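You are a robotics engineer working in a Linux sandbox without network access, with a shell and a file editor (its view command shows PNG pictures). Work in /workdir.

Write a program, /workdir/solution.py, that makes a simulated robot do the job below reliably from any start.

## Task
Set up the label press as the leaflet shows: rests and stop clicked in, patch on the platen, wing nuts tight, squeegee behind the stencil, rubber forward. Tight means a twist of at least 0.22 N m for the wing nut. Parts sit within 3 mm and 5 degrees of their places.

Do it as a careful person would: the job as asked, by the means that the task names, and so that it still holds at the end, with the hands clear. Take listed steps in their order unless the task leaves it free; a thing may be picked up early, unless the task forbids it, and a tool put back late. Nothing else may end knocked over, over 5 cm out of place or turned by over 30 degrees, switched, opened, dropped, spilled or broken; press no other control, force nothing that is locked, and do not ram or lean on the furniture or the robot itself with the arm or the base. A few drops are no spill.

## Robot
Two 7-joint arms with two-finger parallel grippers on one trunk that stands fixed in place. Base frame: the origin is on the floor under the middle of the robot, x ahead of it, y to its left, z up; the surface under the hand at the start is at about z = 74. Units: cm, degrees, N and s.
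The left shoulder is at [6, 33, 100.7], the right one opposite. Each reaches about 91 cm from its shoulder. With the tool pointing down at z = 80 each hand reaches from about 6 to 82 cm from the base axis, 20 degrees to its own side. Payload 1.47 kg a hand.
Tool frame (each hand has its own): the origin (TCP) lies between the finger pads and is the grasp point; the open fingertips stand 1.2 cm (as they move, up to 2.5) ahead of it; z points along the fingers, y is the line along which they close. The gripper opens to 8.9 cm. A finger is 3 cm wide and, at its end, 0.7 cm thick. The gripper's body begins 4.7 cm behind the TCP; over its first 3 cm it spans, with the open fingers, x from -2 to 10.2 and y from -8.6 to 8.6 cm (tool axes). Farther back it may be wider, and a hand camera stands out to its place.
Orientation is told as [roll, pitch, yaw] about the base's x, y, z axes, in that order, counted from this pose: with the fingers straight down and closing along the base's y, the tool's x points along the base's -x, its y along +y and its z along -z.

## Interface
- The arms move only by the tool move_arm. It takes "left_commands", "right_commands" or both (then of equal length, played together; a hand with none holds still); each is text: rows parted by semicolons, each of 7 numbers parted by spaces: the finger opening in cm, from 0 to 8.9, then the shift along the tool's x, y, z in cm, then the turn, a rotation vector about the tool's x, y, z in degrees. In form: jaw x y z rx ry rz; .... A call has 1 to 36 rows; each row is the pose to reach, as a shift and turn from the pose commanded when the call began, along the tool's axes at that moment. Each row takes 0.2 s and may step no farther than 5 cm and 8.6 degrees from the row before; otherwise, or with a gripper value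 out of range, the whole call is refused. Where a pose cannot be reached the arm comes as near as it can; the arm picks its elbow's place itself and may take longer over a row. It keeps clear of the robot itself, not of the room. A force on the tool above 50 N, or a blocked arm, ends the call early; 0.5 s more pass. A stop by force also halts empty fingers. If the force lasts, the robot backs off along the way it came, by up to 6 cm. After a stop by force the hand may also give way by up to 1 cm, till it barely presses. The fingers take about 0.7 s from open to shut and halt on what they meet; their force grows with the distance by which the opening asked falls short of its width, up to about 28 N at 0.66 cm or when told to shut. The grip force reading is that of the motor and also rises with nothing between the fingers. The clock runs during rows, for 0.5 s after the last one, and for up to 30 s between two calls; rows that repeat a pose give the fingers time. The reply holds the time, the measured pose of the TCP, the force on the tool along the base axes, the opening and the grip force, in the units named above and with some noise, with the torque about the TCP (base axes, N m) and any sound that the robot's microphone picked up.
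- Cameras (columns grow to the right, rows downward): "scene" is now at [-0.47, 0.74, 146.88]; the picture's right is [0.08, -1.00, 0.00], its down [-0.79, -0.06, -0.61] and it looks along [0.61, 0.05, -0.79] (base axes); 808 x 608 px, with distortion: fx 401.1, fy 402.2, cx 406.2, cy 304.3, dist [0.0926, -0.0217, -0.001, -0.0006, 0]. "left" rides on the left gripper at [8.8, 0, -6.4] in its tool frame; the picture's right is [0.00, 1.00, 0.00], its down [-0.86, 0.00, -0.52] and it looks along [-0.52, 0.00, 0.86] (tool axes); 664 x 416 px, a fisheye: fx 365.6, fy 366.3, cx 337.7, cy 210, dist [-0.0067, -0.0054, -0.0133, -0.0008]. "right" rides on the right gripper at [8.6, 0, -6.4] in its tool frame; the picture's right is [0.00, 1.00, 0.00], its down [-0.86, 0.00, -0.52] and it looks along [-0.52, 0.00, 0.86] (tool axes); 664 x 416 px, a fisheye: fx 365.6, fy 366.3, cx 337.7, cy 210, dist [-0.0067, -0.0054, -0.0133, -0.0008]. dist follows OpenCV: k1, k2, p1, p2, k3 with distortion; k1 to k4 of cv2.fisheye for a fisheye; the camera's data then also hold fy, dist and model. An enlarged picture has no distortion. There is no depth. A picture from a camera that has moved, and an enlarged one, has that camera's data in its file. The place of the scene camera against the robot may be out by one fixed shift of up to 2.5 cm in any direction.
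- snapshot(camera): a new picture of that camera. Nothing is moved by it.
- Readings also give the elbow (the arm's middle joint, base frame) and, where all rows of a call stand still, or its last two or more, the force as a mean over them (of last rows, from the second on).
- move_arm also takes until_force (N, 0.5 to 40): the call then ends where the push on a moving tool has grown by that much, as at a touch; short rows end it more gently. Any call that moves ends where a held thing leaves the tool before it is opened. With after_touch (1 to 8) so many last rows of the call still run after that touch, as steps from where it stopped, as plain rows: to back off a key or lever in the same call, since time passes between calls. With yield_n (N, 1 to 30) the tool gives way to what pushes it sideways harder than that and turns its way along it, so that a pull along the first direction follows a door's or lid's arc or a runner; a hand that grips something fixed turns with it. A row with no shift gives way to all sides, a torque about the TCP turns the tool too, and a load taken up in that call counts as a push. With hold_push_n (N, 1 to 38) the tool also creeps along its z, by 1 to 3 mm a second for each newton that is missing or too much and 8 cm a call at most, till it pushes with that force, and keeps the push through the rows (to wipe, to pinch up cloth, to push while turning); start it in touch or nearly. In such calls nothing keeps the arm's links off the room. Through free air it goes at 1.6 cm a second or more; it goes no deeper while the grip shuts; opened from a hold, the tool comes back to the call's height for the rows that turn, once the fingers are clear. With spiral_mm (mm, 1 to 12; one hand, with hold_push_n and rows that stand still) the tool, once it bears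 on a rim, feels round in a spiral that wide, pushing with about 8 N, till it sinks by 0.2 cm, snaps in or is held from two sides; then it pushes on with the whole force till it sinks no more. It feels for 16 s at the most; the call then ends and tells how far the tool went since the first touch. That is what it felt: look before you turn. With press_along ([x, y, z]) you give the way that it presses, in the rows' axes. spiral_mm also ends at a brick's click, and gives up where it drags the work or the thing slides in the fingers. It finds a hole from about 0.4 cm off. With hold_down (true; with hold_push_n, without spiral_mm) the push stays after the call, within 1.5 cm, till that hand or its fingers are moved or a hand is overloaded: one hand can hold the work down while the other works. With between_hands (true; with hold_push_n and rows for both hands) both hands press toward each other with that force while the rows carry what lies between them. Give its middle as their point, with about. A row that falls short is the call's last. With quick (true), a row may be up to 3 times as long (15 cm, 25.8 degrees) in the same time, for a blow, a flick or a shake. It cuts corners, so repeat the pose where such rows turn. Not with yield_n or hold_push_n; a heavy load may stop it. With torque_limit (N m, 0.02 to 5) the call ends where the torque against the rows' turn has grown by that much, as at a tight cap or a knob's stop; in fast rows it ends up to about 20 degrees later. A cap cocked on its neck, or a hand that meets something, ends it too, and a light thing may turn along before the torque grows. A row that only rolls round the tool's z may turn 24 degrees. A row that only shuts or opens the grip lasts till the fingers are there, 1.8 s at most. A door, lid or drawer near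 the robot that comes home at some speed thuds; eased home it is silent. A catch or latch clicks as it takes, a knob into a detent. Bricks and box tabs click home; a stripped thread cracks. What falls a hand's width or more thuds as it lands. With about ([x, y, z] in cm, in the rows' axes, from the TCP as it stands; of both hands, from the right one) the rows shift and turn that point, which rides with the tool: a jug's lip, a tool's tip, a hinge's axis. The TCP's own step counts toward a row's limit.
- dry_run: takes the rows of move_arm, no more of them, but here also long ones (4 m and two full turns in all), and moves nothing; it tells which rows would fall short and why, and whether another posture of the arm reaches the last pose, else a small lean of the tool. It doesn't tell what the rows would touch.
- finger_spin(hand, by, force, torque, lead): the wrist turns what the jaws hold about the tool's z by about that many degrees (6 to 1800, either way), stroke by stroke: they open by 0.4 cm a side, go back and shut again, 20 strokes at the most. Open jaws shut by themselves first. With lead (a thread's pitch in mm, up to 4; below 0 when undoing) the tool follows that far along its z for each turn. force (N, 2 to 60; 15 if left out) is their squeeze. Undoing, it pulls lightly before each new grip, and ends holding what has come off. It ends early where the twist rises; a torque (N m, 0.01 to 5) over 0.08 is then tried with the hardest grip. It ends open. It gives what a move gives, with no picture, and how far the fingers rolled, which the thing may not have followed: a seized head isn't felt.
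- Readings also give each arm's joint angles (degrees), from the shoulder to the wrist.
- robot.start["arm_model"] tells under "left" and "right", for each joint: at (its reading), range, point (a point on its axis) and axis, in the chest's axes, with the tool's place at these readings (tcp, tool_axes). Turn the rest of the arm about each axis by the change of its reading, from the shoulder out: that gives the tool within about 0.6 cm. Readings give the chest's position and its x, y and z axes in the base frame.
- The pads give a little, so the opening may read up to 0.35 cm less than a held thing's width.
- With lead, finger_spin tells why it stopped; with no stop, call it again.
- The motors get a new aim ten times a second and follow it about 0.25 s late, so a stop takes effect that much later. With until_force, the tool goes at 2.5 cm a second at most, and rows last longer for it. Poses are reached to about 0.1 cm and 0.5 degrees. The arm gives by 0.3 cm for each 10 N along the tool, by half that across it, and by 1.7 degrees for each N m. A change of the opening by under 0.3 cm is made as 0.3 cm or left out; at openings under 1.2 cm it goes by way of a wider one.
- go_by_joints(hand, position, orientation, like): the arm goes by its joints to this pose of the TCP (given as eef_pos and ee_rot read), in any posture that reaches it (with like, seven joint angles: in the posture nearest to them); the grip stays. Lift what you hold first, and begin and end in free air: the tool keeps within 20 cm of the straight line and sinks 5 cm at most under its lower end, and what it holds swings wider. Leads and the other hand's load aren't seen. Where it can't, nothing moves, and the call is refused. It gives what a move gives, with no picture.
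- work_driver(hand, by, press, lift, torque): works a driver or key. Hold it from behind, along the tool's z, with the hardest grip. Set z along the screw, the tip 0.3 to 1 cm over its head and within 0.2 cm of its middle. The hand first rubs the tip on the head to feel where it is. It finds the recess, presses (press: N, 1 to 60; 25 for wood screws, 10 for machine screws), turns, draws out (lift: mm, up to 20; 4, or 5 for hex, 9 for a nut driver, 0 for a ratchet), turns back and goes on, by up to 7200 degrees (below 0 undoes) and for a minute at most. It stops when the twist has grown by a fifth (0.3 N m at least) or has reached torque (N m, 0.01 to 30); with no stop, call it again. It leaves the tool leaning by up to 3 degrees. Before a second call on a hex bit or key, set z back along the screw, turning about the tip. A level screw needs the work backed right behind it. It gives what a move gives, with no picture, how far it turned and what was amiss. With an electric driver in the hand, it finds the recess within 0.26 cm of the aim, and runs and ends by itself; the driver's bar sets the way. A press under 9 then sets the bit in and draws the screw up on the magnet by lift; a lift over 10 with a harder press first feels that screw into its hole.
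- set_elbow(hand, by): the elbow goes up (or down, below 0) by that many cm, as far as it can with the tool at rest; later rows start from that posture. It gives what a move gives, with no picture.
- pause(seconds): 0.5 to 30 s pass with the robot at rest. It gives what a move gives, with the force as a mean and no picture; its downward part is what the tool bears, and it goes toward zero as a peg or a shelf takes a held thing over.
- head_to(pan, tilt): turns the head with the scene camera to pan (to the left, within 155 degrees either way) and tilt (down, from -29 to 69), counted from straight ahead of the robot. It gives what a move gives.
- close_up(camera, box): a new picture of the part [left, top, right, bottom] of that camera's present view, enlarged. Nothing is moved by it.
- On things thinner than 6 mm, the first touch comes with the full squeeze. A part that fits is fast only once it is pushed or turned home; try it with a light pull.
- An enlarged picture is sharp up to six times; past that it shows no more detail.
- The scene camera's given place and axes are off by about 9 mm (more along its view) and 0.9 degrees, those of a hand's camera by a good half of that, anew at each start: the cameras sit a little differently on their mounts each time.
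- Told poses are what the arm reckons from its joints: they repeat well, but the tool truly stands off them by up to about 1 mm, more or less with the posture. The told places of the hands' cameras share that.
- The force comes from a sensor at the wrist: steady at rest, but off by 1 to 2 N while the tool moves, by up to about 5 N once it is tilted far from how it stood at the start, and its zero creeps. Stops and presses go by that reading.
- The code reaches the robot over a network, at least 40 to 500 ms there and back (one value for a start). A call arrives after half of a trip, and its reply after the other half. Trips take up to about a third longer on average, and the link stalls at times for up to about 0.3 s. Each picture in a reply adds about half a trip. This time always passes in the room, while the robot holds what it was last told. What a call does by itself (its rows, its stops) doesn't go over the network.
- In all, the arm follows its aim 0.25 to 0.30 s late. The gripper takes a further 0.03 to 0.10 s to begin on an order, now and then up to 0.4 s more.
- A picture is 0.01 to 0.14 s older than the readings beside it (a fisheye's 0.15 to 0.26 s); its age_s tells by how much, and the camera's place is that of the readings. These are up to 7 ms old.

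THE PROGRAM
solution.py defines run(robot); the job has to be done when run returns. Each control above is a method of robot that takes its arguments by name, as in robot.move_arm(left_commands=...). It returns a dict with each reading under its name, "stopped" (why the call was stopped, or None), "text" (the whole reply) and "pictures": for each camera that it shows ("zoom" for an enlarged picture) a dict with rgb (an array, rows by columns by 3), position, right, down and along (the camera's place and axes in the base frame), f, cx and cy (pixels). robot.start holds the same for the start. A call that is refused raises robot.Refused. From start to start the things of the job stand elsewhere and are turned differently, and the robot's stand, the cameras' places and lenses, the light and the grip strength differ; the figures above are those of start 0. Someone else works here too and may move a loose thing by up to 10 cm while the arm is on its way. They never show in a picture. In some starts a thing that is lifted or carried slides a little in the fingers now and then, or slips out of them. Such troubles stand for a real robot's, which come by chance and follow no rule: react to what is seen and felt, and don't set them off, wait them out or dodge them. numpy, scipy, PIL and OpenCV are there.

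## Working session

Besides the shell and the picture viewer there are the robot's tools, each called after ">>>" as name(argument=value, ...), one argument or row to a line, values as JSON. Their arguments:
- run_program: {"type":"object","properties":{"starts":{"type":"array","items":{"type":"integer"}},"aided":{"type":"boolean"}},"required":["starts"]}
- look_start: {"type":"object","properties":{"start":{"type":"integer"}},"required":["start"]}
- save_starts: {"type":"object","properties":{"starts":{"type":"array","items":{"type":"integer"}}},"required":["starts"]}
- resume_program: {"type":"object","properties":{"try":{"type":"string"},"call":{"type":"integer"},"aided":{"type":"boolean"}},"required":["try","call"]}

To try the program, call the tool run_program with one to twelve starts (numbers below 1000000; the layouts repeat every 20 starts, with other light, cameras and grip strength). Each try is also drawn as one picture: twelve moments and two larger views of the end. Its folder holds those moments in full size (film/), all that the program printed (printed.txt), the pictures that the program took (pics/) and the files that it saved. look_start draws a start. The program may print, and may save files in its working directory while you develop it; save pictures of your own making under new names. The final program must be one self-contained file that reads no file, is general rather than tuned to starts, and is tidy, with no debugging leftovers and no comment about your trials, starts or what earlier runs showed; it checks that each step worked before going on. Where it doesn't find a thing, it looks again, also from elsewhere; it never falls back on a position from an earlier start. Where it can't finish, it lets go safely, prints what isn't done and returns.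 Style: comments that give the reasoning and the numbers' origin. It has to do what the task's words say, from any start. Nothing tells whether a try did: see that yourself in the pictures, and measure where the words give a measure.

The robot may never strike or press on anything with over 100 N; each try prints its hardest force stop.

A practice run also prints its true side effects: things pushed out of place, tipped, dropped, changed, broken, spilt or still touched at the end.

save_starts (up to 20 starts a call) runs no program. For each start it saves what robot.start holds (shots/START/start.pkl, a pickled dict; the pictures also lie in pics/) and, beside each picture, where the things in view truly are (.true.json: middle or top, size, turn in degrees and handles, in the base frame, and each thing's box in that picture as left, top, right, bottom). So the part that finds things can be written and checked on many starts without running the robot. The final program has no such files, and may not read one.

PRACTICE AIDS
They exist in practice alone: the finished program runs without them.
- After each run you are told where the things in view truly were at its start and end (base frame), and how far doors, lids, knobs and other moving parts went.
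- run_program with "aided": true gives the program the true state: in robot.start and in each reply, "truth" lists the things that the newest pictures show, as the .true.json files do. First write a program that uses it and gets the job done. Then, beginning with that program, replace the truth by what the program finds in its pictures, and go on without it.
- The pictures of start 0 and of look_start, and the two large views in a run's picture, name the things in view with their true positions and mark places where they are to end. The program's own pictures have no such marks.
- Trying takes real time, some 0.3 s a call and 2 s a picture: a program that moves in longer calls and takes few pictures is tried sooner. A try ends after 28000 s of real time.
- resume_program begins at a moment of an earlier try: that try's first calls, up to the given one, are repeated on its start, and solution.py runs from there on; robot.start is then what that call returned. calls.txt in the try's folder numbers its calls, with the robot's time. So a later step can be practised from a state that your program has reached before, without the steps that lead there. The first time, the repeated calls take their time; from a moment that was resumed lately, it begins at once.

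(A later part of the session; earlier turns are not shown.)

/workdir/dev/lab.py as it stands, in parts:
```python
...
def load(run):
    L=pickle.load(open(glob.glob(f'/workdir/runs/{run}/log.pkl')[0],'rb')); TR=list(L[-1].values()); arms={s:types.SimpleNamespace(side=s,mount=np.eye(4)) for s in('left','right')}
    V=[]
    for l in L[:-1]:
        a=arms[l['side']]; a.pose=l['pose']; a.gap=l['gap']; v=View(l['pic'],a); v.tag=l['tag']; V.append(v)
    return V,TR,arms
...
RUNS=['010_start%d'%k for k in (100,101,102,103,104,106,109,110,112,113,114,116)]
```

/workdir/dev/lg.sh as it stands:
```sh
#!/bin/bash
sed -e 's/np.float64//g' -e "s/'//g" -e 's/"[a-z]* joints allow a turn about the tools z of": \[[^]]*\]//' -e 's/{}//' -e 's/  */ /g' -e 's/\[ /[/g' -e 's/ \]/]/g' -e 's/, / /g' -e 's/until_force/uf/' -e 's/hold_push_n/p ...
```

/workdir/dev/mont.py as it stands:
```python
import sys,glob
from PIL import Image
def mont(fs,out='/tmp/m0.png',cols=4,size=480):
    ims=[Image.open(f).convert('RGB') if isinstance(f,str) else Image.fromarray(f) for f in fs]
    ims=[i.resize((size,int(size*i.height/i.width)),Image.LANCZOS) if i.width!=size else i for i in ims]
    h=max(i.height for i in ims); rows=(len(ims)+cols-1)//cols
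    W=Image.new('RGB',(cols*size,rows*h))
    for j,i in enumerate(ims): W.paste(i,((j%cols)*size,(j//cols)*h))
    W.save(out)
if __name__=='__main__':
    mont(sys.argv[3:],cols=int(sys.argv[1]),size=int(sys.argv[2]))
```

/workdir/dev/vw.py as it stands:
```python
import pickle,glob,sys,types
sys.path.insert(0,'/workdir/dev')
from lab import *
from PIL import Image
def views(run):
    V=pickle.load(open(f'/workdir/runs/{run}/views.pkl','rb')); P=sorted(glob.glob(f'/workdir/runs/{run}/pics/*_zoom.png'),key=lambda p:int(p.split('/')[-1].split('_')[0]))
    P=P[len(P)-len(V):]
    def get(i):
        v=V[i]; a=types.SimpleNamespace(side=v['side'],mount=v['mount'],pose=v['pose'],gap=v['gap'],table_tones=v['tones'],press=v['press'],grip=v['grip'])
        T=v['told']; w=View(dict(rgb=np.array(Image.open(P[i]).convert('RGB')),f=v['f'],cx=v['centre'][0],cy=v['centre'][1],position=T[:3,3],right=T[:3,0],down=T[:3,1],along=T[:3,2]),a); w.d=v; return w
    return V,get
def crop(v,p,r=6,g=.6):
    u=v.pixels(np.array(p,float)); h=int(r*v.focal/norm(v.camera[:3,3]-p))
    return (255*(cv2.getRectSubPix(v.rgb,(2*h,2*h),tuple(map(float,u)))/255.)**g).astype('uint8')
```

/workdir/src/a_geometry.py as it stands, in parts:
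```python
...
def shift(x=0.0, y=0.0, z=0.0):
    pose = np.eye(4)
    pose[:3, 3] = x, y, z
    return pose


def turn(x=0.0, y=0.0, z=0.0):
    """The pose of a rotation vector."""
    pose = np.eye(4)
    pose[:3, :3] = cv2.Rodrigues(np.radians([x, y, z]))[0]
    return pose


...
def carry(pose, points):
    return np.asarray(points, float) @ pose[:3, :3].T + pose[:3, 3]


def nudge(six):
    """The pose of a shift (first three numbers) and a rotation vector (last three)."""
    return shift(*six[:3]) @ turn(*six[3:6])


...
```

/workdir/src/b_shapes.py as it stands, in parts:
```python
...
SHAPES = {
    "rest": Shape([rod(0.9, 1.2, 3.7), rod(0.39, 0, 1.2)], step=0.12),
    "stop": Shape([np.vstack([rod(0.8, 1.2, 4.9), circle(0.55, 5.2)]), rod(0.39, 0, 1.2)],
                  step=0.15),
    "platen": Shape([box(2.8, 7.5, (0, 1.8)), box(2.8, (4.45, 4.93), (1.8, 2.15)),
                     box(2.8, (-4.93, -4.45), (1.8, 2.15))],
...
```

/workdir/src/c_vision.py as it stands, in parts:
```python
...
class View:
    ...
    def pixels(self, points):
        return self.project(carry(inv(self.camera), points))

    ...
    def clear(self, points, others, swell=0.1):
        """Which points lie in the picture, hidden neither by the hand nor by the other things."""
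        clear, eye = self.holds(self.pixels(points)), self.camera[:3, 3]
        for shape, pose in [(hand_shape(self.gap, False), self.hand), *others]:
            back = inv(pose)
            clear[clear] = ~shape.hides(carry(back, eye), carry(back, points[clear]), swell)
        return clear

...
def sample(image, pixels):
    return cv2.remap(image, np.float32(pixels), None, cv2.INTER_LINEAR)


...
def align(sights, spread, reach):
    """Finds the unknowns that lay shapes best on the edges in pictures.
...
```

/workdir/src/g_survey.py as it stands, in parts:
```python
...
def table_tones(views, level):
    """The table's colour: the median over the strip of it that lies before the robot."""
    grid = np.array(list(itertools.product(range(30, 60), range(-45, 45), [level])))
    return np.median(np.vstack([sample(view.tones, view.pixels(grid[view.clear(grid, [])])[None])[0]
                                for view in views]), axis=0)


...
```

View /tmp/m0.png

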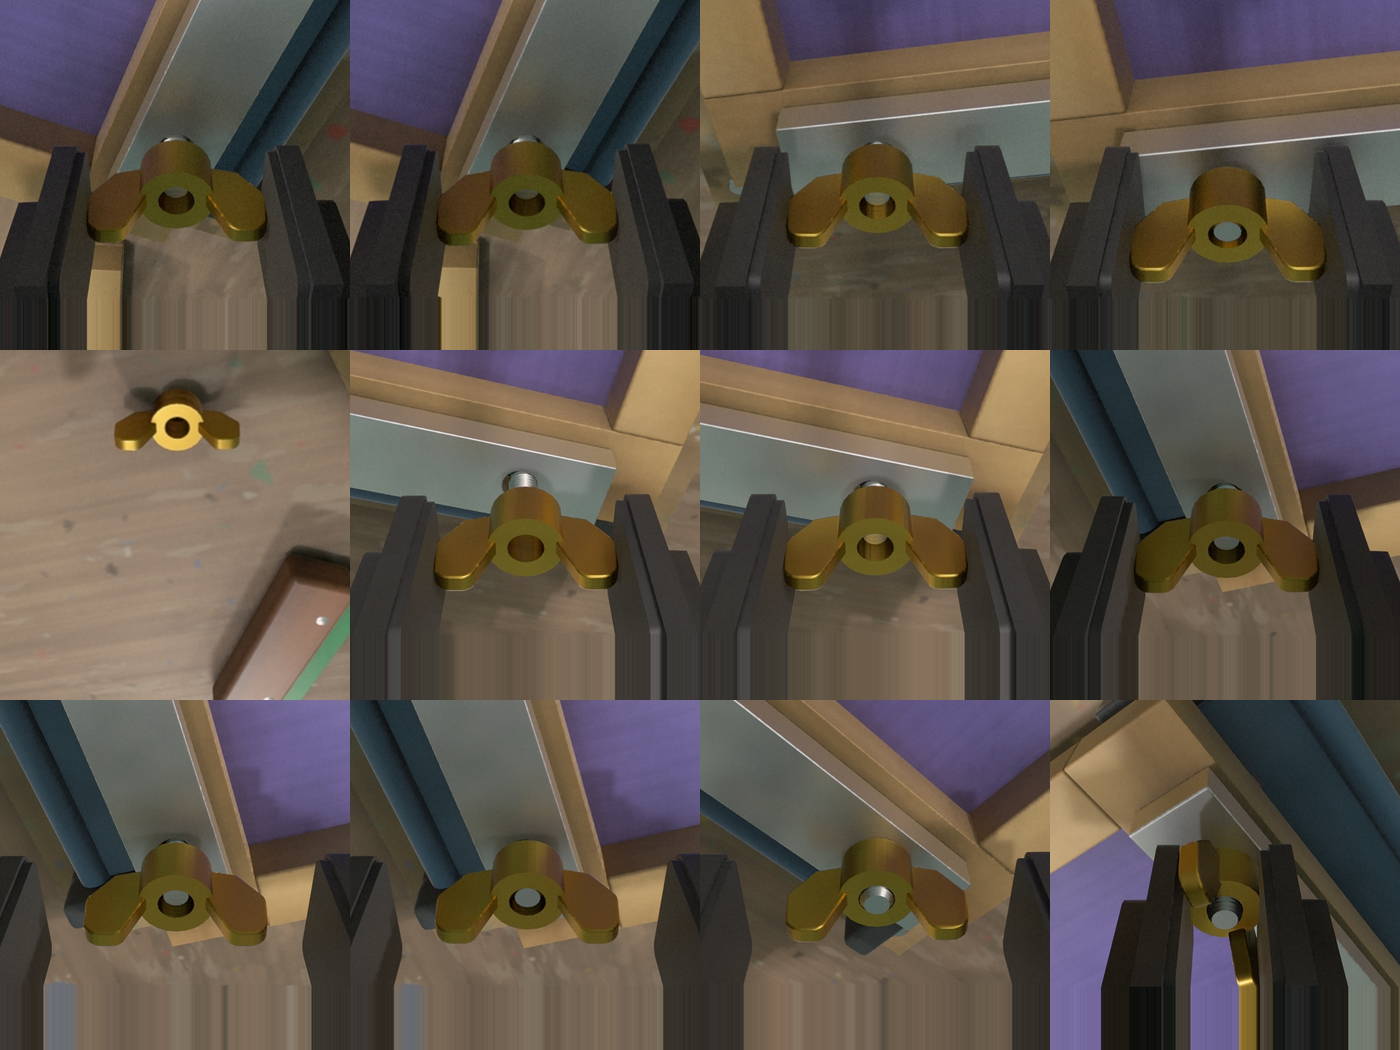

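```bash
cd /workdir; for r in 011_start18 011_start15; do dev/lg.sh $r | awk '/PICK stop/,/PICK platen/' | grep -E "uf: (4|10)|tip over|lower|PICK|^vs" | sed -e 's/jaw \[[0-9.]*\]//' -e 's/ M \[[^]]*\]//' -e 's/STOP row//' | cut -c1-140 | awk '/PICK/{n++} n<=2'; done; dev/lg.sh 011_start18 | awk '/PICK stop/{exit} /plate/{p=1} p' | grep -E "uf|plate" | sed -e 's/jaw \[[0-9.]*\]//' -e 's/ M \[[^]]*\]//' | cut -c1-140
```

```text
PICK stop right cost 0 width 1.6 [0.2 -28.99 3.41]
 #134 246s r 10  {uf: 4} [0.22 -28.99 5.97] [0.3 0.1 169.2] F [0.1 -0.1 0.1] gap 2.99
 #150 268s r 11  {uf: 4} [-9.58 -10.97 5.89] [0.3 0.4 -150.4] F [-0.1 -0.1 0.9] gap 1.61  11 touch
 lower left -0.26
 #151 269s r 3  {uf: 4} [-9.55 -10.95 5.89] [0.3 0.4 -150.4] F [-0.1 -0.1 0.7] gap 1.61  3 touch
 lower left 0.14
 #152 270s r 3  {uf: 4} [-9.56 -10.94 5.89] [0.3 0.4 -150.4] F [-0.1 0 0.7] gap 1.61  3 touch
 lower left 0.14
 #153 272s r 3  {uf: 4} [-9.59 -10.93 5.9] [0.4 1.0 -150.4] F [-0.5 -0.3 0.7] gap 1.61  3 touch
 lower left 0.15
 #162 286s r 11  {uf: 4} [-9.57 -10.94 8.32] [0.4 1.1 -150.4] F [-0.3 0 2.1] gap 0
 #163 287s r 4  {uf: 10} [-9.56 -10.88 8.29] [0.4 1.2 -150.4] F [-0.8 -1.2 7.6] gap 0
 tip over final top 0.06
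 #164 288s r 3  {uf: 10} [-9.42 -10.85 8.29] [0.4 1.4 -150.4] F [-1.3 -1.2 12.4] gap 0
 tip over final top 0.06
 #165 290s r 3  {uf: 10} [-9.54 -10.9 8.18] [0.4 1.2 -150.4] F [-3.6 -2.8 15.5] gap 0 { heard: snap}
 tip over final top -0.05
 #166 291s r 3  {uf: 10} [-9.51 -10.88 8.17] [0.4 1.2 -150.4] F [-6.9 -4.7 23.3] gap 0
 tip over final top -0.06
vs truth [-0.11 0. 0.06] tilt 0
PICK rest right cost 0 width 1.8 [-2.98 -19.49 2.66]
 #191 330s r 10  {uf: 4} [-3. -19.57 5.21] [0 0 -162.9] F [-0.1 -0.1 0.1] gap 3.23
 #204 348s r 11  {uf: 4} [-20.64 7.04 6.3] [-0.3 1.1 -120.4] F [-0.4 -0.1 0.2] gap 1.8  8 touch
 lower left 0.51
 #205 349s r 8  {uf: 4} [-20.62 7.06 6.32] [-0.3 1.1 -120.4] F [-0.1 0 0.3] gap 1.8  3 touch
 lower left 0.93
 #206 350s r 8  {uf: 4} [-20.63 7.05 6.31] [-0.3 1.1 -120.4] F [-0.2 0 0.4] gap 1.8  3 touch
 lower left 0.92
 #207 351s r 8  {uf: 4} [-20.63 7.05 6.31] [-0.3 1.1 -120.4] F [-0.1 -0.1 0.4] gap 1.8  2 touch
 lower left 0.92
 #212 361s r 11  {uf: 4} [-20.75 7. 6.8] [-0.1 1.1 -120.4] F [-0.2 0.3 0.1] gap 0  11 touch
 #213 363s r 4  {uf: 10} [-20.72 7.03 6.79] [-0.1 1.1 -120.4] F [-1.2 -1.7 6.1] gap 0
 tip over final top 0.06
 #214 364s r 3  {uf: 10} [-20.7 7.03 6.78] [-0.1 1.2 -120.4] F [-2.6 -3.1 11.3] gap 0
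 tip over final top 0.05
 #215 365s r 3  {uf: 10} [-20.71 7.05 6.77] [-0.4 1.0 -120.5] F [-3.1 -5.2 16.6] gap 0
 tip over final top 0.04
 #216 367s r 3  {uf: 10} [-20.7 7.02 6.68] [-0.4 0.7 -120.5] F [-5.1 -8.6 21.9] gap 0 { heard: snap}
 tip over final top -0.05
vs truth [-0.08 -0.05 0.11] tilt 0
PICK stop right cost 0 width 1.6 [-0.66 -29.07 3.46]
 #134 225s r 11  {uf: 4} [-0.6 -28.97 5.92] [-0.2 0 -151.0] F [-0.3 0.3 0.4] gap 3.0
 #152 246s r 11  {uf: 4} [-9.4 -10.99 6.94] [-0.2 1.0 -151.2] F [-0.6 0 0.2] gap 1.58  7 touch
 lower left 0.60
 #153 247s r 9  {uf: 4} [-9.39 -10.98 6.95] [-0.2 1.1 -151.2] F [-0.2 0.1 0.3] gap 1.58  3 touch
 lower left 1.01
 #154 248s r 9  {uf: 4} [-9.4 -10.98 6.94] [-0.2 1.1 -151.2] F [-0.7 0 0.6] gap 1.58  3 touch
 lower left 1.00
 #155 250s r 9  {uf: 4} [-9.4 -10.98 6.94] [-0.2 1.1 -151.2] F [-0.3 0.2 0.3] gap 1.58  3 touch
 lower left 1.00
 #160 259s r 11  {uf: 4} [-9.56 -10.94 8.32] [-0.2 1.1 -151.4] F [-0.2 0.5 0.8] gap 0  11 touch
 #161 261s r 3  {uf: 10} [-9.55 -10.91 8.31] [-0.1 1.2 -151.4] F [-0.5 -0.2 5.3] gap 0
 tip over final top 0.08
 #162 262s r 3  {uf: 10} [-9.46 -10.88 8.31] [-0.1 1.3 -151.4] F [-1.9 -0.9 10.5] gap 0
 tip over final top 0.08
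 #163 263s r 3  {uf: 10} [-9.39 -10.83 8.31] [-0.1 1.5 -151.4] F [-2.2 -1.8 15.2] gap 0
 tip over final top 0.08
 #164 264s r 3  {uf: 10} [-9.26 -10.73 8.27] [-0.1 1.7 -151.4] F [-2.6 -1.4 19.9] gap 0
 tip over final top 0.04
vs truth [-0.03 -0.05 -0.13] tilt 0
PICK rest left cost 0 width 1.8 [-0.87 -19.1 2.71]
 #192 311s l 11  {uf: 4} [-0.74 -19.1 5.34] [-0.3 -0.1 138.3] F [-0.5 0 0] gap 3.23
 #208 331s l 11  {uf: 4} [-20.59 6.88 6.33] [0.2 1.3 149.8] F [-0.5 0.1 0] gap 1.82  7 touch
 lower left 0.61
 #209 332s l 9  {uf: 4} [-20.57 6.87 6.33] [0.2 1.3 149.8] F [-0.5 0.1 0.3] gap 1.82  2 touch
 lower left 1.01
 #210 333s l 9  {uf: 4} [-20.55 6.84 6.33] [0.2 1.3 150.3] F [-0.6 0.1 0.4] gap 1.82  3 touch
 lower left 1.01
 #211 334s l 9  {uf: 4} [-20.6 6.84 6.33] [0.2 1.3 150.3] F [-0.6 0.1 0.2] gap 1.82  3 touch
 lower left 1.01
 #220 348s l 11  {uf: 4} [-20.72 6.96 6.88] [0.2 1.3 150.3] F [-0.6 0.1 0.2] gap 0
 #221 349s l 3  {uf: 10} [-20.76 6.97 6.58] [0.2 1.3 150.3] F [-0.6 0 0.1] gap 0
 tip over final top -0.27
 #222 350s l 3  {uf: 10} [-20.75 6.98 6.22] [0.2 1.3 150.3] F [-0.4 -0.1 0.1] gap 0
 tip over final top -0.63
 #223 351s l 4  {uf: 10} [-20.7 6.93 6.06] [0.2 1.3 150.3] F [-0.5 0.3 2.4] gap 0
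 tip over final top -0.79
 #224 353s l 3  {uf: 10} [-20.63 6.92 6.03] [0.2 1.3 150.3] F [-0.1 2.3 9.7] gap 0
 tip over final top -0.82
vs truth [2.25 -0.07 -0.15] tilt 90
 plate 70.586
 finds platen [(0.78 -21.4 30.7 1.1 up) (0.46 -21.9 27.7 1.1 up)] vs truth [0.04 -0.06 0.07] tilt 0
 #83 167s l 5  {uf: 4} [0.16 0.05 10.52] [0 0.1 -90.3] F [0.5 -0.2 0] gap 0
 #84 169s l 5  {uf: 4} [-0.59 0.01 10.24] [0.1 0 -89.7] F [2.4 0.7 2.1] gap 0
 #85 171s l 7  {uf: 25} [-1.57 -0.02 9.72] [0.1 0.1 -90.2] F [2.9 0.7 0.3] gap 0
 plate 54.879
 #88 175s l 7  {uf: 25} [-2.22 -0.04 9.43] [-0.5 0 -89.8] F [0.6 0.3 0.1] gap 0
 plate 47.981
 #91 179s l 7  {uf: 25} [-2.7 -0.04 8.91] [0.3 0 -90.2] F [2.7 0.7 1.2] gap 0
 plate 39.959
 #94 183s l 7  {uf: 25} [-3.32 0.02 8.23] [-0.2 0 -90.2] F [0.9 0.3 1.7] gap 0
 plate 76.261
 #97 187s l 7  {uf: 25} [-3.62 0. 7.52] [0.2 -0.1 -89.9] F [1.7 0.7 1.6] gap 0
 plate 22.008
 #100 190s l 7  {uf: 25} [-3.92 -0.01 6.75] [0.1 -0.1 -89.9] F [0.8 0.3 1.7] gap 0
 plate 70.991
 #103 194s l 7  {uf: 25} [-3.93 0. 6.] [0.1 -0.1 -89.9] F [0.3 0.2 2.1] gap 0
 plate 73.208
 #106 198s l 7  {uf: 25} [-4. 0.01 5.88] [-0.3 0.2 -90.2] F [-0.4 0.8 2.8] gap 0
 plate 73.448
 plate -0.519
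```

```bash
cd /workdir; grep -h -m1 heard runs/011_start18/log.txt | sed 's/.*{/{/' | cut -c1-200; cat > dev/t9.py <<'E'
import sys; sys.path.insert(0,'/workdir/dev')
from vw import *
def fit(v,shape,grip,spread,reach=.15):
    spread=np.array(spread,float); mid=shift(*carry(grip,shape.middle))
    def g(u):
        s=np.zeros(6); s[spread>0]=u; return mid@nudge(s)@inv(mid)@grip
    u,sh=align([(v,shape,lambda u: inv(v.camera)@v.hand@g(u),[])],spread[spread>0],reach); return u,round(float(sh),2)
for run in ('011_start18','011_start15','012_start18'):
    V,get=views(run); last=None
    for i,d in enumerate(V):
        if not d['load']: last=None; continue
        if last is None: last=d['grip']
        elif run[:3]=='012' and d['n'] not in (603,683): continue
        v=get(i); S=SHAPES[d['load']]
        print(run[-2:],d['n'],d['side'][0],d['load'].ljust(7),'xy',*fit(v,S,last,[.3,.1,0,0,0,0]),'yz',*fit(v,S,last,[0,.1,.3,0,0,0]),'xyz',*fit(v,S,last,[.3,.1,.3,0,0,0]),'xyzp',*fit(v,S,last,[.3,.1,.3,0,2,0]))
E
python dev/t9.py
```

```text
{"right joints allow a turn about the tool's z of": [210.0, -220.0], 'heard': 'snap'}
18 144 r stop    xy [-0.1   0.07] 0.74 yz [ 0.07 -0.09] 0.71 xyz [-0.1   0.07  0.  ] 0.74 xyzp [-0.01  0.07 -0.1  -0.91] 0.77
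18 148 r stop    xy [ 0.02 -0.  ] 0.74 yz [-0.    0.02] 0.75 xyz [-0.14 -0.01  0.14] 0.77 xyzp [-0.11 -0.01  0.1  -0.4 ] 0.78
18 198 r rest    xy [-0.06  0.01] 0.67 yz [ 0.01 -0.08] 0.68 xyz [-0.27 -0.    0.3 ] 0.76 xyzp [-0.2   0.01  0.22 -1.5 ] 0.78
18 202 r rest    xy [-0.06 -0.04] 0.65 yz [-0.04 -0.07] 0.64 xyz [-0.31 -0.04  0.35] 0.78 xyzp [-0.36 -0.04  0.41  1.67] 0.8
18 245 r rest    xy [-0.16  0.07] 0.69 yz [ 0.07 -0.19] 0.64 xyz [-0.28  0.06  0.17] 0.77 xyzp [-0.32  0.06  0.22  1.64] 0.79
18 249 r rest    xy [-0.12 -0.06] 0.61 yz [-0.08 -0.01] 0.53 xyz [-0.31 -0.05  0.26] 0.76 xyzp [-0.34 -0.05  0.33  2.95] 0.79
18 303 l platen  xy [-0.   -0.01] 0.72 yz [-0.01  0.04] 0.75 xyz [-0.03 -0.01  0.07] 0.76 xyzp [-0.05 -0.01  0.09 -0.45] 0.8
18 308 l platen  xy [0.12 0.  ] 0.31 yz [0.08 0.39] 0.46 xyz [-0.11  0.01  0.71] 0.77 xyzp [-0.12  0.01  0.56 -1.01] 0.63
18 351 r patch   xy [-0.08  0.12] 0.62 yz [ 0.13 -0.  ] 0.57 xyz [-0.16  0.08  0.13] 0.85 xyzp [-0.17  0.08  0.14 -0.19] 0.85
18 357 r patch   xy [-0.11 -0.02] 0.68 yz [-0.02 -0.01] 0.59 xyz [-0.17  0.    0.11] 0.85 xyzp [-0.16  0.    0.11  0.  ] 0.85
18 395 r spacer  xy [0.04 0.02] 0.85 yz [0.02 0.05] 0.84 xyz [ 0.06  0.02 -0.01] 0.85 xyzp [-0.02  0.01  0.07 -2.08] 0.86
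18 399 r spacer  xy [0.01 0.02] 0.87 yz [0.02 0.02] 0.87 xyz [0.01 0.02 0.  ] 0.87 xyzp [-0.03  0.02  0.05 -0.94] 0.88
18 440 r spacer  xy [0.04 0.05] 0.85 yz [0.05 0.04] 0.86 xyz [-0.04  0.05  0.08] 0.87 xyzp [-0.13  0.05  0.17 -1.88] 0.89
18 445 r spacer  xy [-0.02  0.03] 0.85 yz [ 0.03 -0.02] 0.86 xyz [-0.06  0.02  0.05] 0.86 xyzp [-0.15  0.02  0.14 -1.97] 0.88
18 484 l screen  xy [0.01 0.01] 0.69 yz [ 0.01 -0.  ] 0.68 xyz [ 0.02  0.01 -0.01] 0.68 xyzp [ 0.01  0.    0.02 -0.22] 0.69
18 490 l screen  xy [-0.01 -0.04] 0.72 yz [-0.05 -0.04] 0.74 xyz [-0.   -0.05 -0.04] 0.74 xyzp [-0.02 -0.05 -0.   -0.47] 0.77
18 534 r bar     xy [ 0.01 -0.04] 0.82 yz [-0.04 -0.02] 0.81 xyz [ 0.02 -0.04 -0.03] 0.83 xyzp [ 0.02 -0.04 -0.01 -0.32] 0.84
18 538 r bar     xy [ 0.04 -0.04] 0.86 yz [-0.04  0.02] 0.81 xyz [ 0.04 -0.04 -0.01] 0.86 xyzp [ 0.04 -0.04 -0.01 -0.04] 0.86
15 144 r stop    xy [-0.04 -0.15] 0.57 yz [-0.15  0.06] 0.61 xyz [-0.33 -0.11  0.3 ] 0.76 xyzp [-0.28 -0.12  0.25 -0.59] 0.77
15 149 r stop    xy [ 0.17 -0.13] 0.56 yz [-0.12  0.13] 0.65 xyz [-0.33 -0.1   0.34] 0.78 xyzp [-0.26 -0.1   0.28 -0.82] 0.8
15 202 l rest    xy [-0.08 -0.01] 0.63 yz [-0.03 -0.05] 0.58 xyz [-0.23  0.01  0.21] 0.77 xyzp [-0.19  0.01  0.16 -1.03] 0.78
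15 206 l rest    xy [-0.09  0.02] 0.66 yz [-0.   -0.14] 0.65 xyz [-0.21  0.02  0.15] 0.72 xyzp [-0.16  0.03  0.09 -1.22] 0.75
15 261 r rest    xy [-0.15 -0.09] 0.59 yz [-0.02 -0.13] 0.53 xyz [-0.53 -0.08  0.4 ] 0.75 xyzp [-0.52 -0.08  0.41  2.31] 0.78
15 265 r rest    xy [-0.08 -0.08] 0.57 yz [-0.06 -0.07] 0.54 xyz [-0.48 -0.07  0.41] 0.8 xyzp [-0.48 -0.08  0.43  1.85] 0.8
15 326 l platen  xy [-0.07 -0.  ] 0.75 yz [-0.01 -0.09] 0.7 xyz [-0.05 -0.   -0.06] 0.81 xyzp [-0.04 -0.   -0.07  0.2 ] 0.82
15 332 l platen  xy [0.   0.01] 0.75 yz [ 0.01 -0.04] 0.81 xyz [ 0.02  0.01 -0.06] 0.81 xyzp [ 0.03  0.01 -0.08  0.31] 0.84
18 599 l nut     xy [0.07 0.03] 0.75 yz [0.03 0.08] 0.78 xyz [-0.12  0.03  0.21] 0.79 xyzp [-0.12  0.03  0.21 -0.06] 0.79
18 603 l nut     xy [0.05 0.03] 0.82 yz [0.03 0.06] 0.83 xyz [-0.07  0.03  0.13] 0.83 xyzp [-0.06  0.03  0.13 -0.59] 0.84
18 679 r nut     xy [ 0.16 -0.01] 0.74 yz [-0.01  0.19] 0.76 xyz [ 0.04 -0.01  0.15] 0.77 xyzp [ 0.03 -0.02  0.16 -0.74] 0.77
18 683 r nut     xy [0.14 0.02] 0.82 yz [0.02 0.16] 0.83 xyz [0.07 0.02 0.08] 0.83 xyzp [ 0.08  0.02  0.08 -0.86] 0.84
```

```bash
cd /workdir; dev/lg.sh 011_start18 | awk '/PICK platen/,/PICK patch/' | grep -vE "go_b|8.900" | sed -e 's/jaw \[[0-9.]*\]//' -e 's/ M \[[^]]*\]//' | cut -c1-200 | sed -n '7,34p'; python - <<'E'
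import sys; sys.path.insert(0,'/workdir/dev')
from vw import *
V,get=views('011_start18')
for i in (44,45): print(V[i]['pose'][:3,3],[e for e in V[i]['truth'] if 'platen' in e['name']])
E
```

```text
 #298 490s l 11  {uf: 4} [-21.35 30.87 2.83] [-0.1 0.2 -100.0] F [0.8 0.2 -0.6] gap 6.95
 #299 492s l 2  [-21.37 30.87 2.85] [-0.1 0.2 -100.0] F [0.8 0 -0.9] gap 5.61
 #300 493s l 5  [-21.37 30.89 4.32] [-0.1 0.3 -100.0] F [0.7 0.1 -2.3] gap 5.61
 #301 495s l 5  [-21.38 30.88 8.87] [-0.2 0.3 -100.0] F [1.1 0.2 -2.3] gap 5.61
 #303 picture l
 grip platen [-0.05 -0.01 0.21 -0.24 -0.23 -0.11] moved mid [-0.06 -0. 0.21] 0.806 vs truth [0.11 0.01 -0.08] tilt 0
 #304 502s l 20  [-13.78 12.1 16.21] [0.1 0.3 146.8] F [0.8 0 -2.4] gap 5.61
 #305 504s l 9  [-15.16 -0.03 14.98] [-0.3 0 89.8] F [0.8 0 -2.3] gap 5.61
 #306 505s l 2  [-15.02 -0.11 8.19] [-0.3 0.6 89.9] F [0.9 0.3 -1.9] gap 5.61
 #308 picture l
 grip platen [-0.02 -0.01 0.42 1.1 -1.21 0.65] moved mid [-0.06 -0.05 0.41] 0.634 vs truth [0.1 -0.09 0.2] tilt 1
 press [0.03 -0.08 0. 0. 0. -0.06] abs [54.62 4.85 74.08]
 #309 508s l 3  [-15. -0.16 6.94] [0.6 1.3 90.4] F [1.0 0.2 -1.9] gap 5.61
 #310 509s l 2  [-14.95 -0.16 6.97] [1.0 1.5 90.6] F [1.5 0.4 -1.8] gap 5.61
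 #311 510s l 2  [-15. -0.21 7.03] [0.9 1.6 90.6] F [2.9 0.1 -1.0] gap 5.61
 #312 512s l 2  [-14.99 -0.17 6.95] [0.8 1.3 90.5] F [2.2 0.2 0.1] gap 5.61
 #313 514s l 14  {uf: 4} [-14.95 -0.11 5.96] [1.0 1.3 90.2] F [2.6 0.6 -2.3] gap 5.61 STOP row 8 touch
 lower left 0.70
 #314 531s l 3  {push: 8 spiral_mm: 4} [-14.88 -0.26 5.14] [1.7 0.8 90.0] F [0.4 2.9 5.1] gap 5.61 { the left tool went since the first touch: [0.08 0 -0.3]}
.89
right_grasp_force: 0
right_joint angles: [-18.9 -49.5 -2.2 150.5 -1.9 79.1 -152.6]
right_elbow: [-11.91 -27.09 123.68]
left joints allow a turn about the tools z of: [130.0 -270.0]
the left tool went since the first touch: [0.08 0 -0.3]
chest position: [-0.01 -0.01 100.7]
chest axes: [[1.0 0 01] [0 1.0 -0.000] [-0.000 0.000 1.0]]
head pan tilt: [3.0 57.9]
[33.12 35.85 82.94] [{'name': 'white platen', 'centre': [33.0, 35.8, 81.1], 'size': [15.0, 5.6, 2.2], 'yaw': -100.0, 'tilt': 0, 'foot_top_z': [80.0, 82.1]}]
[39.44  4.91 82.23] [{'name': 'white platen', 'centre': [39.4, 5.1, 79.7], 'size': [15.0, 5.6, 2.2], 'yaw': 90.0, 'tilt': 1, 'foot_top_z': [78.5, 80.9]}]
```

```bash
cd /workdir; cat dev/t7.py dev/t8.py; python - <<'E'
import sys; sys.path.insert(0,'/workdir/dev')
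from lab import *
for run in RUNS:
    V,TR,arms=load(run); out={}
    for s,a in arms.items(): a.table_tones=table_tones([v for v in V if v.arm is a][:3],74.)
    for e in TR:
        if e['name'] in('black patch','white platen','clamp bar'):
            P=carry(shift(*e['centre'])@turn(z=e['yaw']),[(x,y,e['size'][2]/2) for x in np.linspace(-3,3,7) for y in (-.5,.5)])
            b=[np.median(sample(v.tones,v.pixels(P)[None])[0,:,0])-v.arm.table_tones[0] for v in V if v.clear(P,[]).all()]
            out[e['name'][-5:]]=np.round([min(b),max(b)],2).tolist() if b else None
    print(run,out)
E
```

```text
from t4 import *
class FakeRobot:
    start=pickle.load(open('/workdir/shots/0/start.pkl','rb'))
for run in (['009_start17']+RUNS)[int(sys.argv[1]):int(sys.argv[2])]:
    V,things,arms,leaf=ready(run); t=time.time(); b=Bench(FakeRobot); b.arms=list(arms.values())
    for a in b.arms: a.mount=np.eye(4); a.load=None; a.gap=8.9
    S=[v for v in V if v.tag=='survey']; C=[v for v in V if v.tag=='press']
    for a in b.arms: a.table_tones=table_tones([v for v in S if v.arm is a],74)
    b.press=find_press(S,74); b.leaflet=find_leaflet(S,b.press); T=[time.time()-t]
    for a in b.arms: calibrate(b,a,[v for v in S+C if v.arm is a])
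    b.level=np.mean([a.press[2,3] for a in b.arms]); b.leaflet=find_leaflet(S,b.press); T+=[time.time()-t]
    measure_plate(b,C); T+=[time.time()-t]
    F={}; G=sys.modules['lab'].__dict__; f0=G['finds']
    def ff(b,v,n): F[n]=f0(b,v,n); return F[n]
    G['finds']=ff
    enter_finds(b,S,[*STOCK,'holder']); T+=[time.time()-t]
    G['finds']=f0
    print({n:[(round(float(s),2),)+((round(float(err(n,T,things)[0]),1),int(err(n,T,things)[1])) if err(n,T,things)[0]>.4 or err(n,T,things)[1]>8 else ()) for s,T in l if s>.45] for n,l in F.items()}) if len(sys.argv)>3 else 0
    E=[(th.name,*err(th.name,th.pose,things)) for th in b.things]
    print(run,b.press[:3,3],round(b.plate_angle,1),np.array(T),'missing',[n for n in [*STOCK,'holder'] if missing(b,n)],'bad',[(n,round(float(d),1),int(a)) for n,d,a in E if d>.4 or a>5],flush=True)
    if len(sys.argv)>4:
        n=sys.argv[4]; mont([draw(v,[(SHAPES[n],T,[]) for s,T in F[n][:3]]) for v in S],cols=3,size=520)
from prep import *
class FakeRobot:
    start=pickle.load(open('/workdir/shots/0/start.pkl','rb'))
def goals_of(b):
    P=b.press; any_=lambda x,y,z:[P@shift(x,y,z)@turn(z=a) for a in ANY_YAW]; two=lambda x,z:[P@shift(x,0,z)@turn(z=a) for a in (0,180)]
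    return ([('stop',any_(*YELLOW_SOCKET,1.),2.8)]+[('rest',any_(*s,1.),2.8) for s in RED_SOCKETS]+[('platen',two(-15.1,1.8),3.3),('patch',two(-15.1,3.8),3)]
      +[('spacer',any_(*s,3.5),7) for s in STUDS]+[('screen',[P@shift(-11.95,0,4.3)],6.2),('bar',two(-4,6.1),4.4)]+[('nut',any_(*s,7.1),3.4) for s in STUDS]+[('squeegee',[P@shift(-9.2,0,4.45)],4.7)])
def world(s):
    T=truth(s); b=Bench(FakeRobot); piv=[e for e in T if 'pivot' in e][0]['pivot']; b.press=shift(*piv[:2],74); b.plate_angle=0
    l=[e for e in T if 'leaf' in e['name']]
    b.leaflet=shift(*l[0]['centre'][:2],74)@turn(z=l[0]['yaw']+90)@shift(x=-9.65) if l else b.press@{0:shift(10.3,-11.2)@turn(z=-6),1:shift(11.3,-10.4)@turn(z=-10),9:shift(13.3,7.8),17:shift(7.6,-9.8)@turn(z=-9)}.get(s,shift(13,0))
    for e in T:
        if e['name'] in KIND:
            p=true_pose(e)
            if e['name']=='wing nut' and e['tilt']>45 and p[2,0]>0: p=p@turn(z=180)
            if not any(t.name==KIND[e['name']] and norm(t.pose[:3,3]-p[:3,3])<1 for t in b.things): b.things.append(Thing(KIND[e['name']],p))
    return b
def desc(p,th):
    a=p.arm; A=th.pose@p.grasp.pose; B=p.goal@p.grasp.pose
    return f"{a.side[0]}{p.cost:.1f}"+(f"/{np.degrees(np.arccos(-A[2,2])):.0f}/{np.degrees(np.arccos(-B[2,2])):.0f}" if min(A[2,2],B[2,2])>-.99 or max(A[2,2],B[2,2])>-.99 else '')
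if __name__=='__main__':
  for s in map(int,sys.argv[1:]):
    b=world(s); t=time.time(); out=[]
    for n,G,rise in goals_of(b):
        th=[x for x in b.things if x.name==n and not x.placed][0]; txt=n[:3]+':'
        for _ in range(3):
            p=plan(b,th,th.pose,G,rise,True)
            if p: txt+=desc(p,th); th.pose=p.goal; th.placed=True; break
            try: p,r=plan_stopover(b,th,G,rise)
            except Trouble: txt+='FAIL'; th.pose=G[0]; th.placed=True; break
            txt+=desc(p,th)+f'@{r[0,3]:.0f},{r[1,3]:.0f}>'; th.pose=r
        out.append(txt)
    print(s,' '.join(out),round(time.time()-t),flush=True)
010_start100 {'laten': [0.30000001192092896, 0.6499999761581421], 'patch': [-1.1699999570846558, -0.4399999976158142], 'p bar': [-0.029999999329447746, 0.7699999809265137]}
010_start101 {'laten': [0.5, 0.7200000286102295], 'patch': [-0.9200000166893005, -0.5899999737739563], 'p bar': [0.30000001192092896, 0.9399999976158142]}
010_start102 {'laten': [0.3799999952316284, 0.7400000095367432], 'patch': [-0.8500000238418579, -0.17000000178813934], 'p bar': [-0.11999999731779099, 0.15000000596046448]}
010_start103 {'laten': [0.09000000357627869, 0.6000000238418579], 'patch': [-0.9300000071525574, -0.699999988079071], 'p bar': [0.05000000074505806, 0.7300000190734863]}
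010_start104 {'laten': [0.05999999865889549, 0.5899999737739563], 'patch': [-1.090000033378601, -0.6899999976158142], 'p bar': [0.05999999865889549, 0.8899999856948853]}
010_start106 {'laten': [0.03999999910593033, 0.6600000262260437], 'patch': [-1.0299999713897705, -0.9300000071525574], 'p bar': [0.07000000029802322, 0.800000011920929]}
010_start109 {'laten': [0.3499999940395355, 0.6899999976158142], 'patch': [-0.800000011920929, -0.3499999940395355], 'p bar': [0.07000000029802322, 0.7900000214576721]}
010_start110 {'laten': [0.4099999964237213, 0.7799999713897705], 'patch': [-0.7699999809265137, -0.5600000023841858], 'p bar': [0.12999999523162842, 0.9300000071525574]}
010_start112 {'laten': [0.2800000011920929, 0.800000011920929], 'patch': [-1.1200000047683716, -0.6100000143051147], 'p bar': [0.4099999964237213, 0.9200000166893005]}
010_start113 {'laten': [0.4000000059604645, 0.6499999761581421], 'patch': [-0.9200000166893005, -0.4099999964237213], 'p bar': [0.20999999344348907, 0.9399999976158142]}
010_start114 {'laten': [0.38999998569488525, 0.7900000214576721], 'patch': [-1.0399999618530273, -0.8899999856948853], 'p bar': [0.20000000298023224, 1.0499999523162842]}
010_start116 {'laten': [0.33000001311302185, 0.6600000262260437], 'patch': [-0.8399999737739563, -0.7900000214576721], 'p bar': [0.05000000074505806, 0.7799999713897705]}
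```

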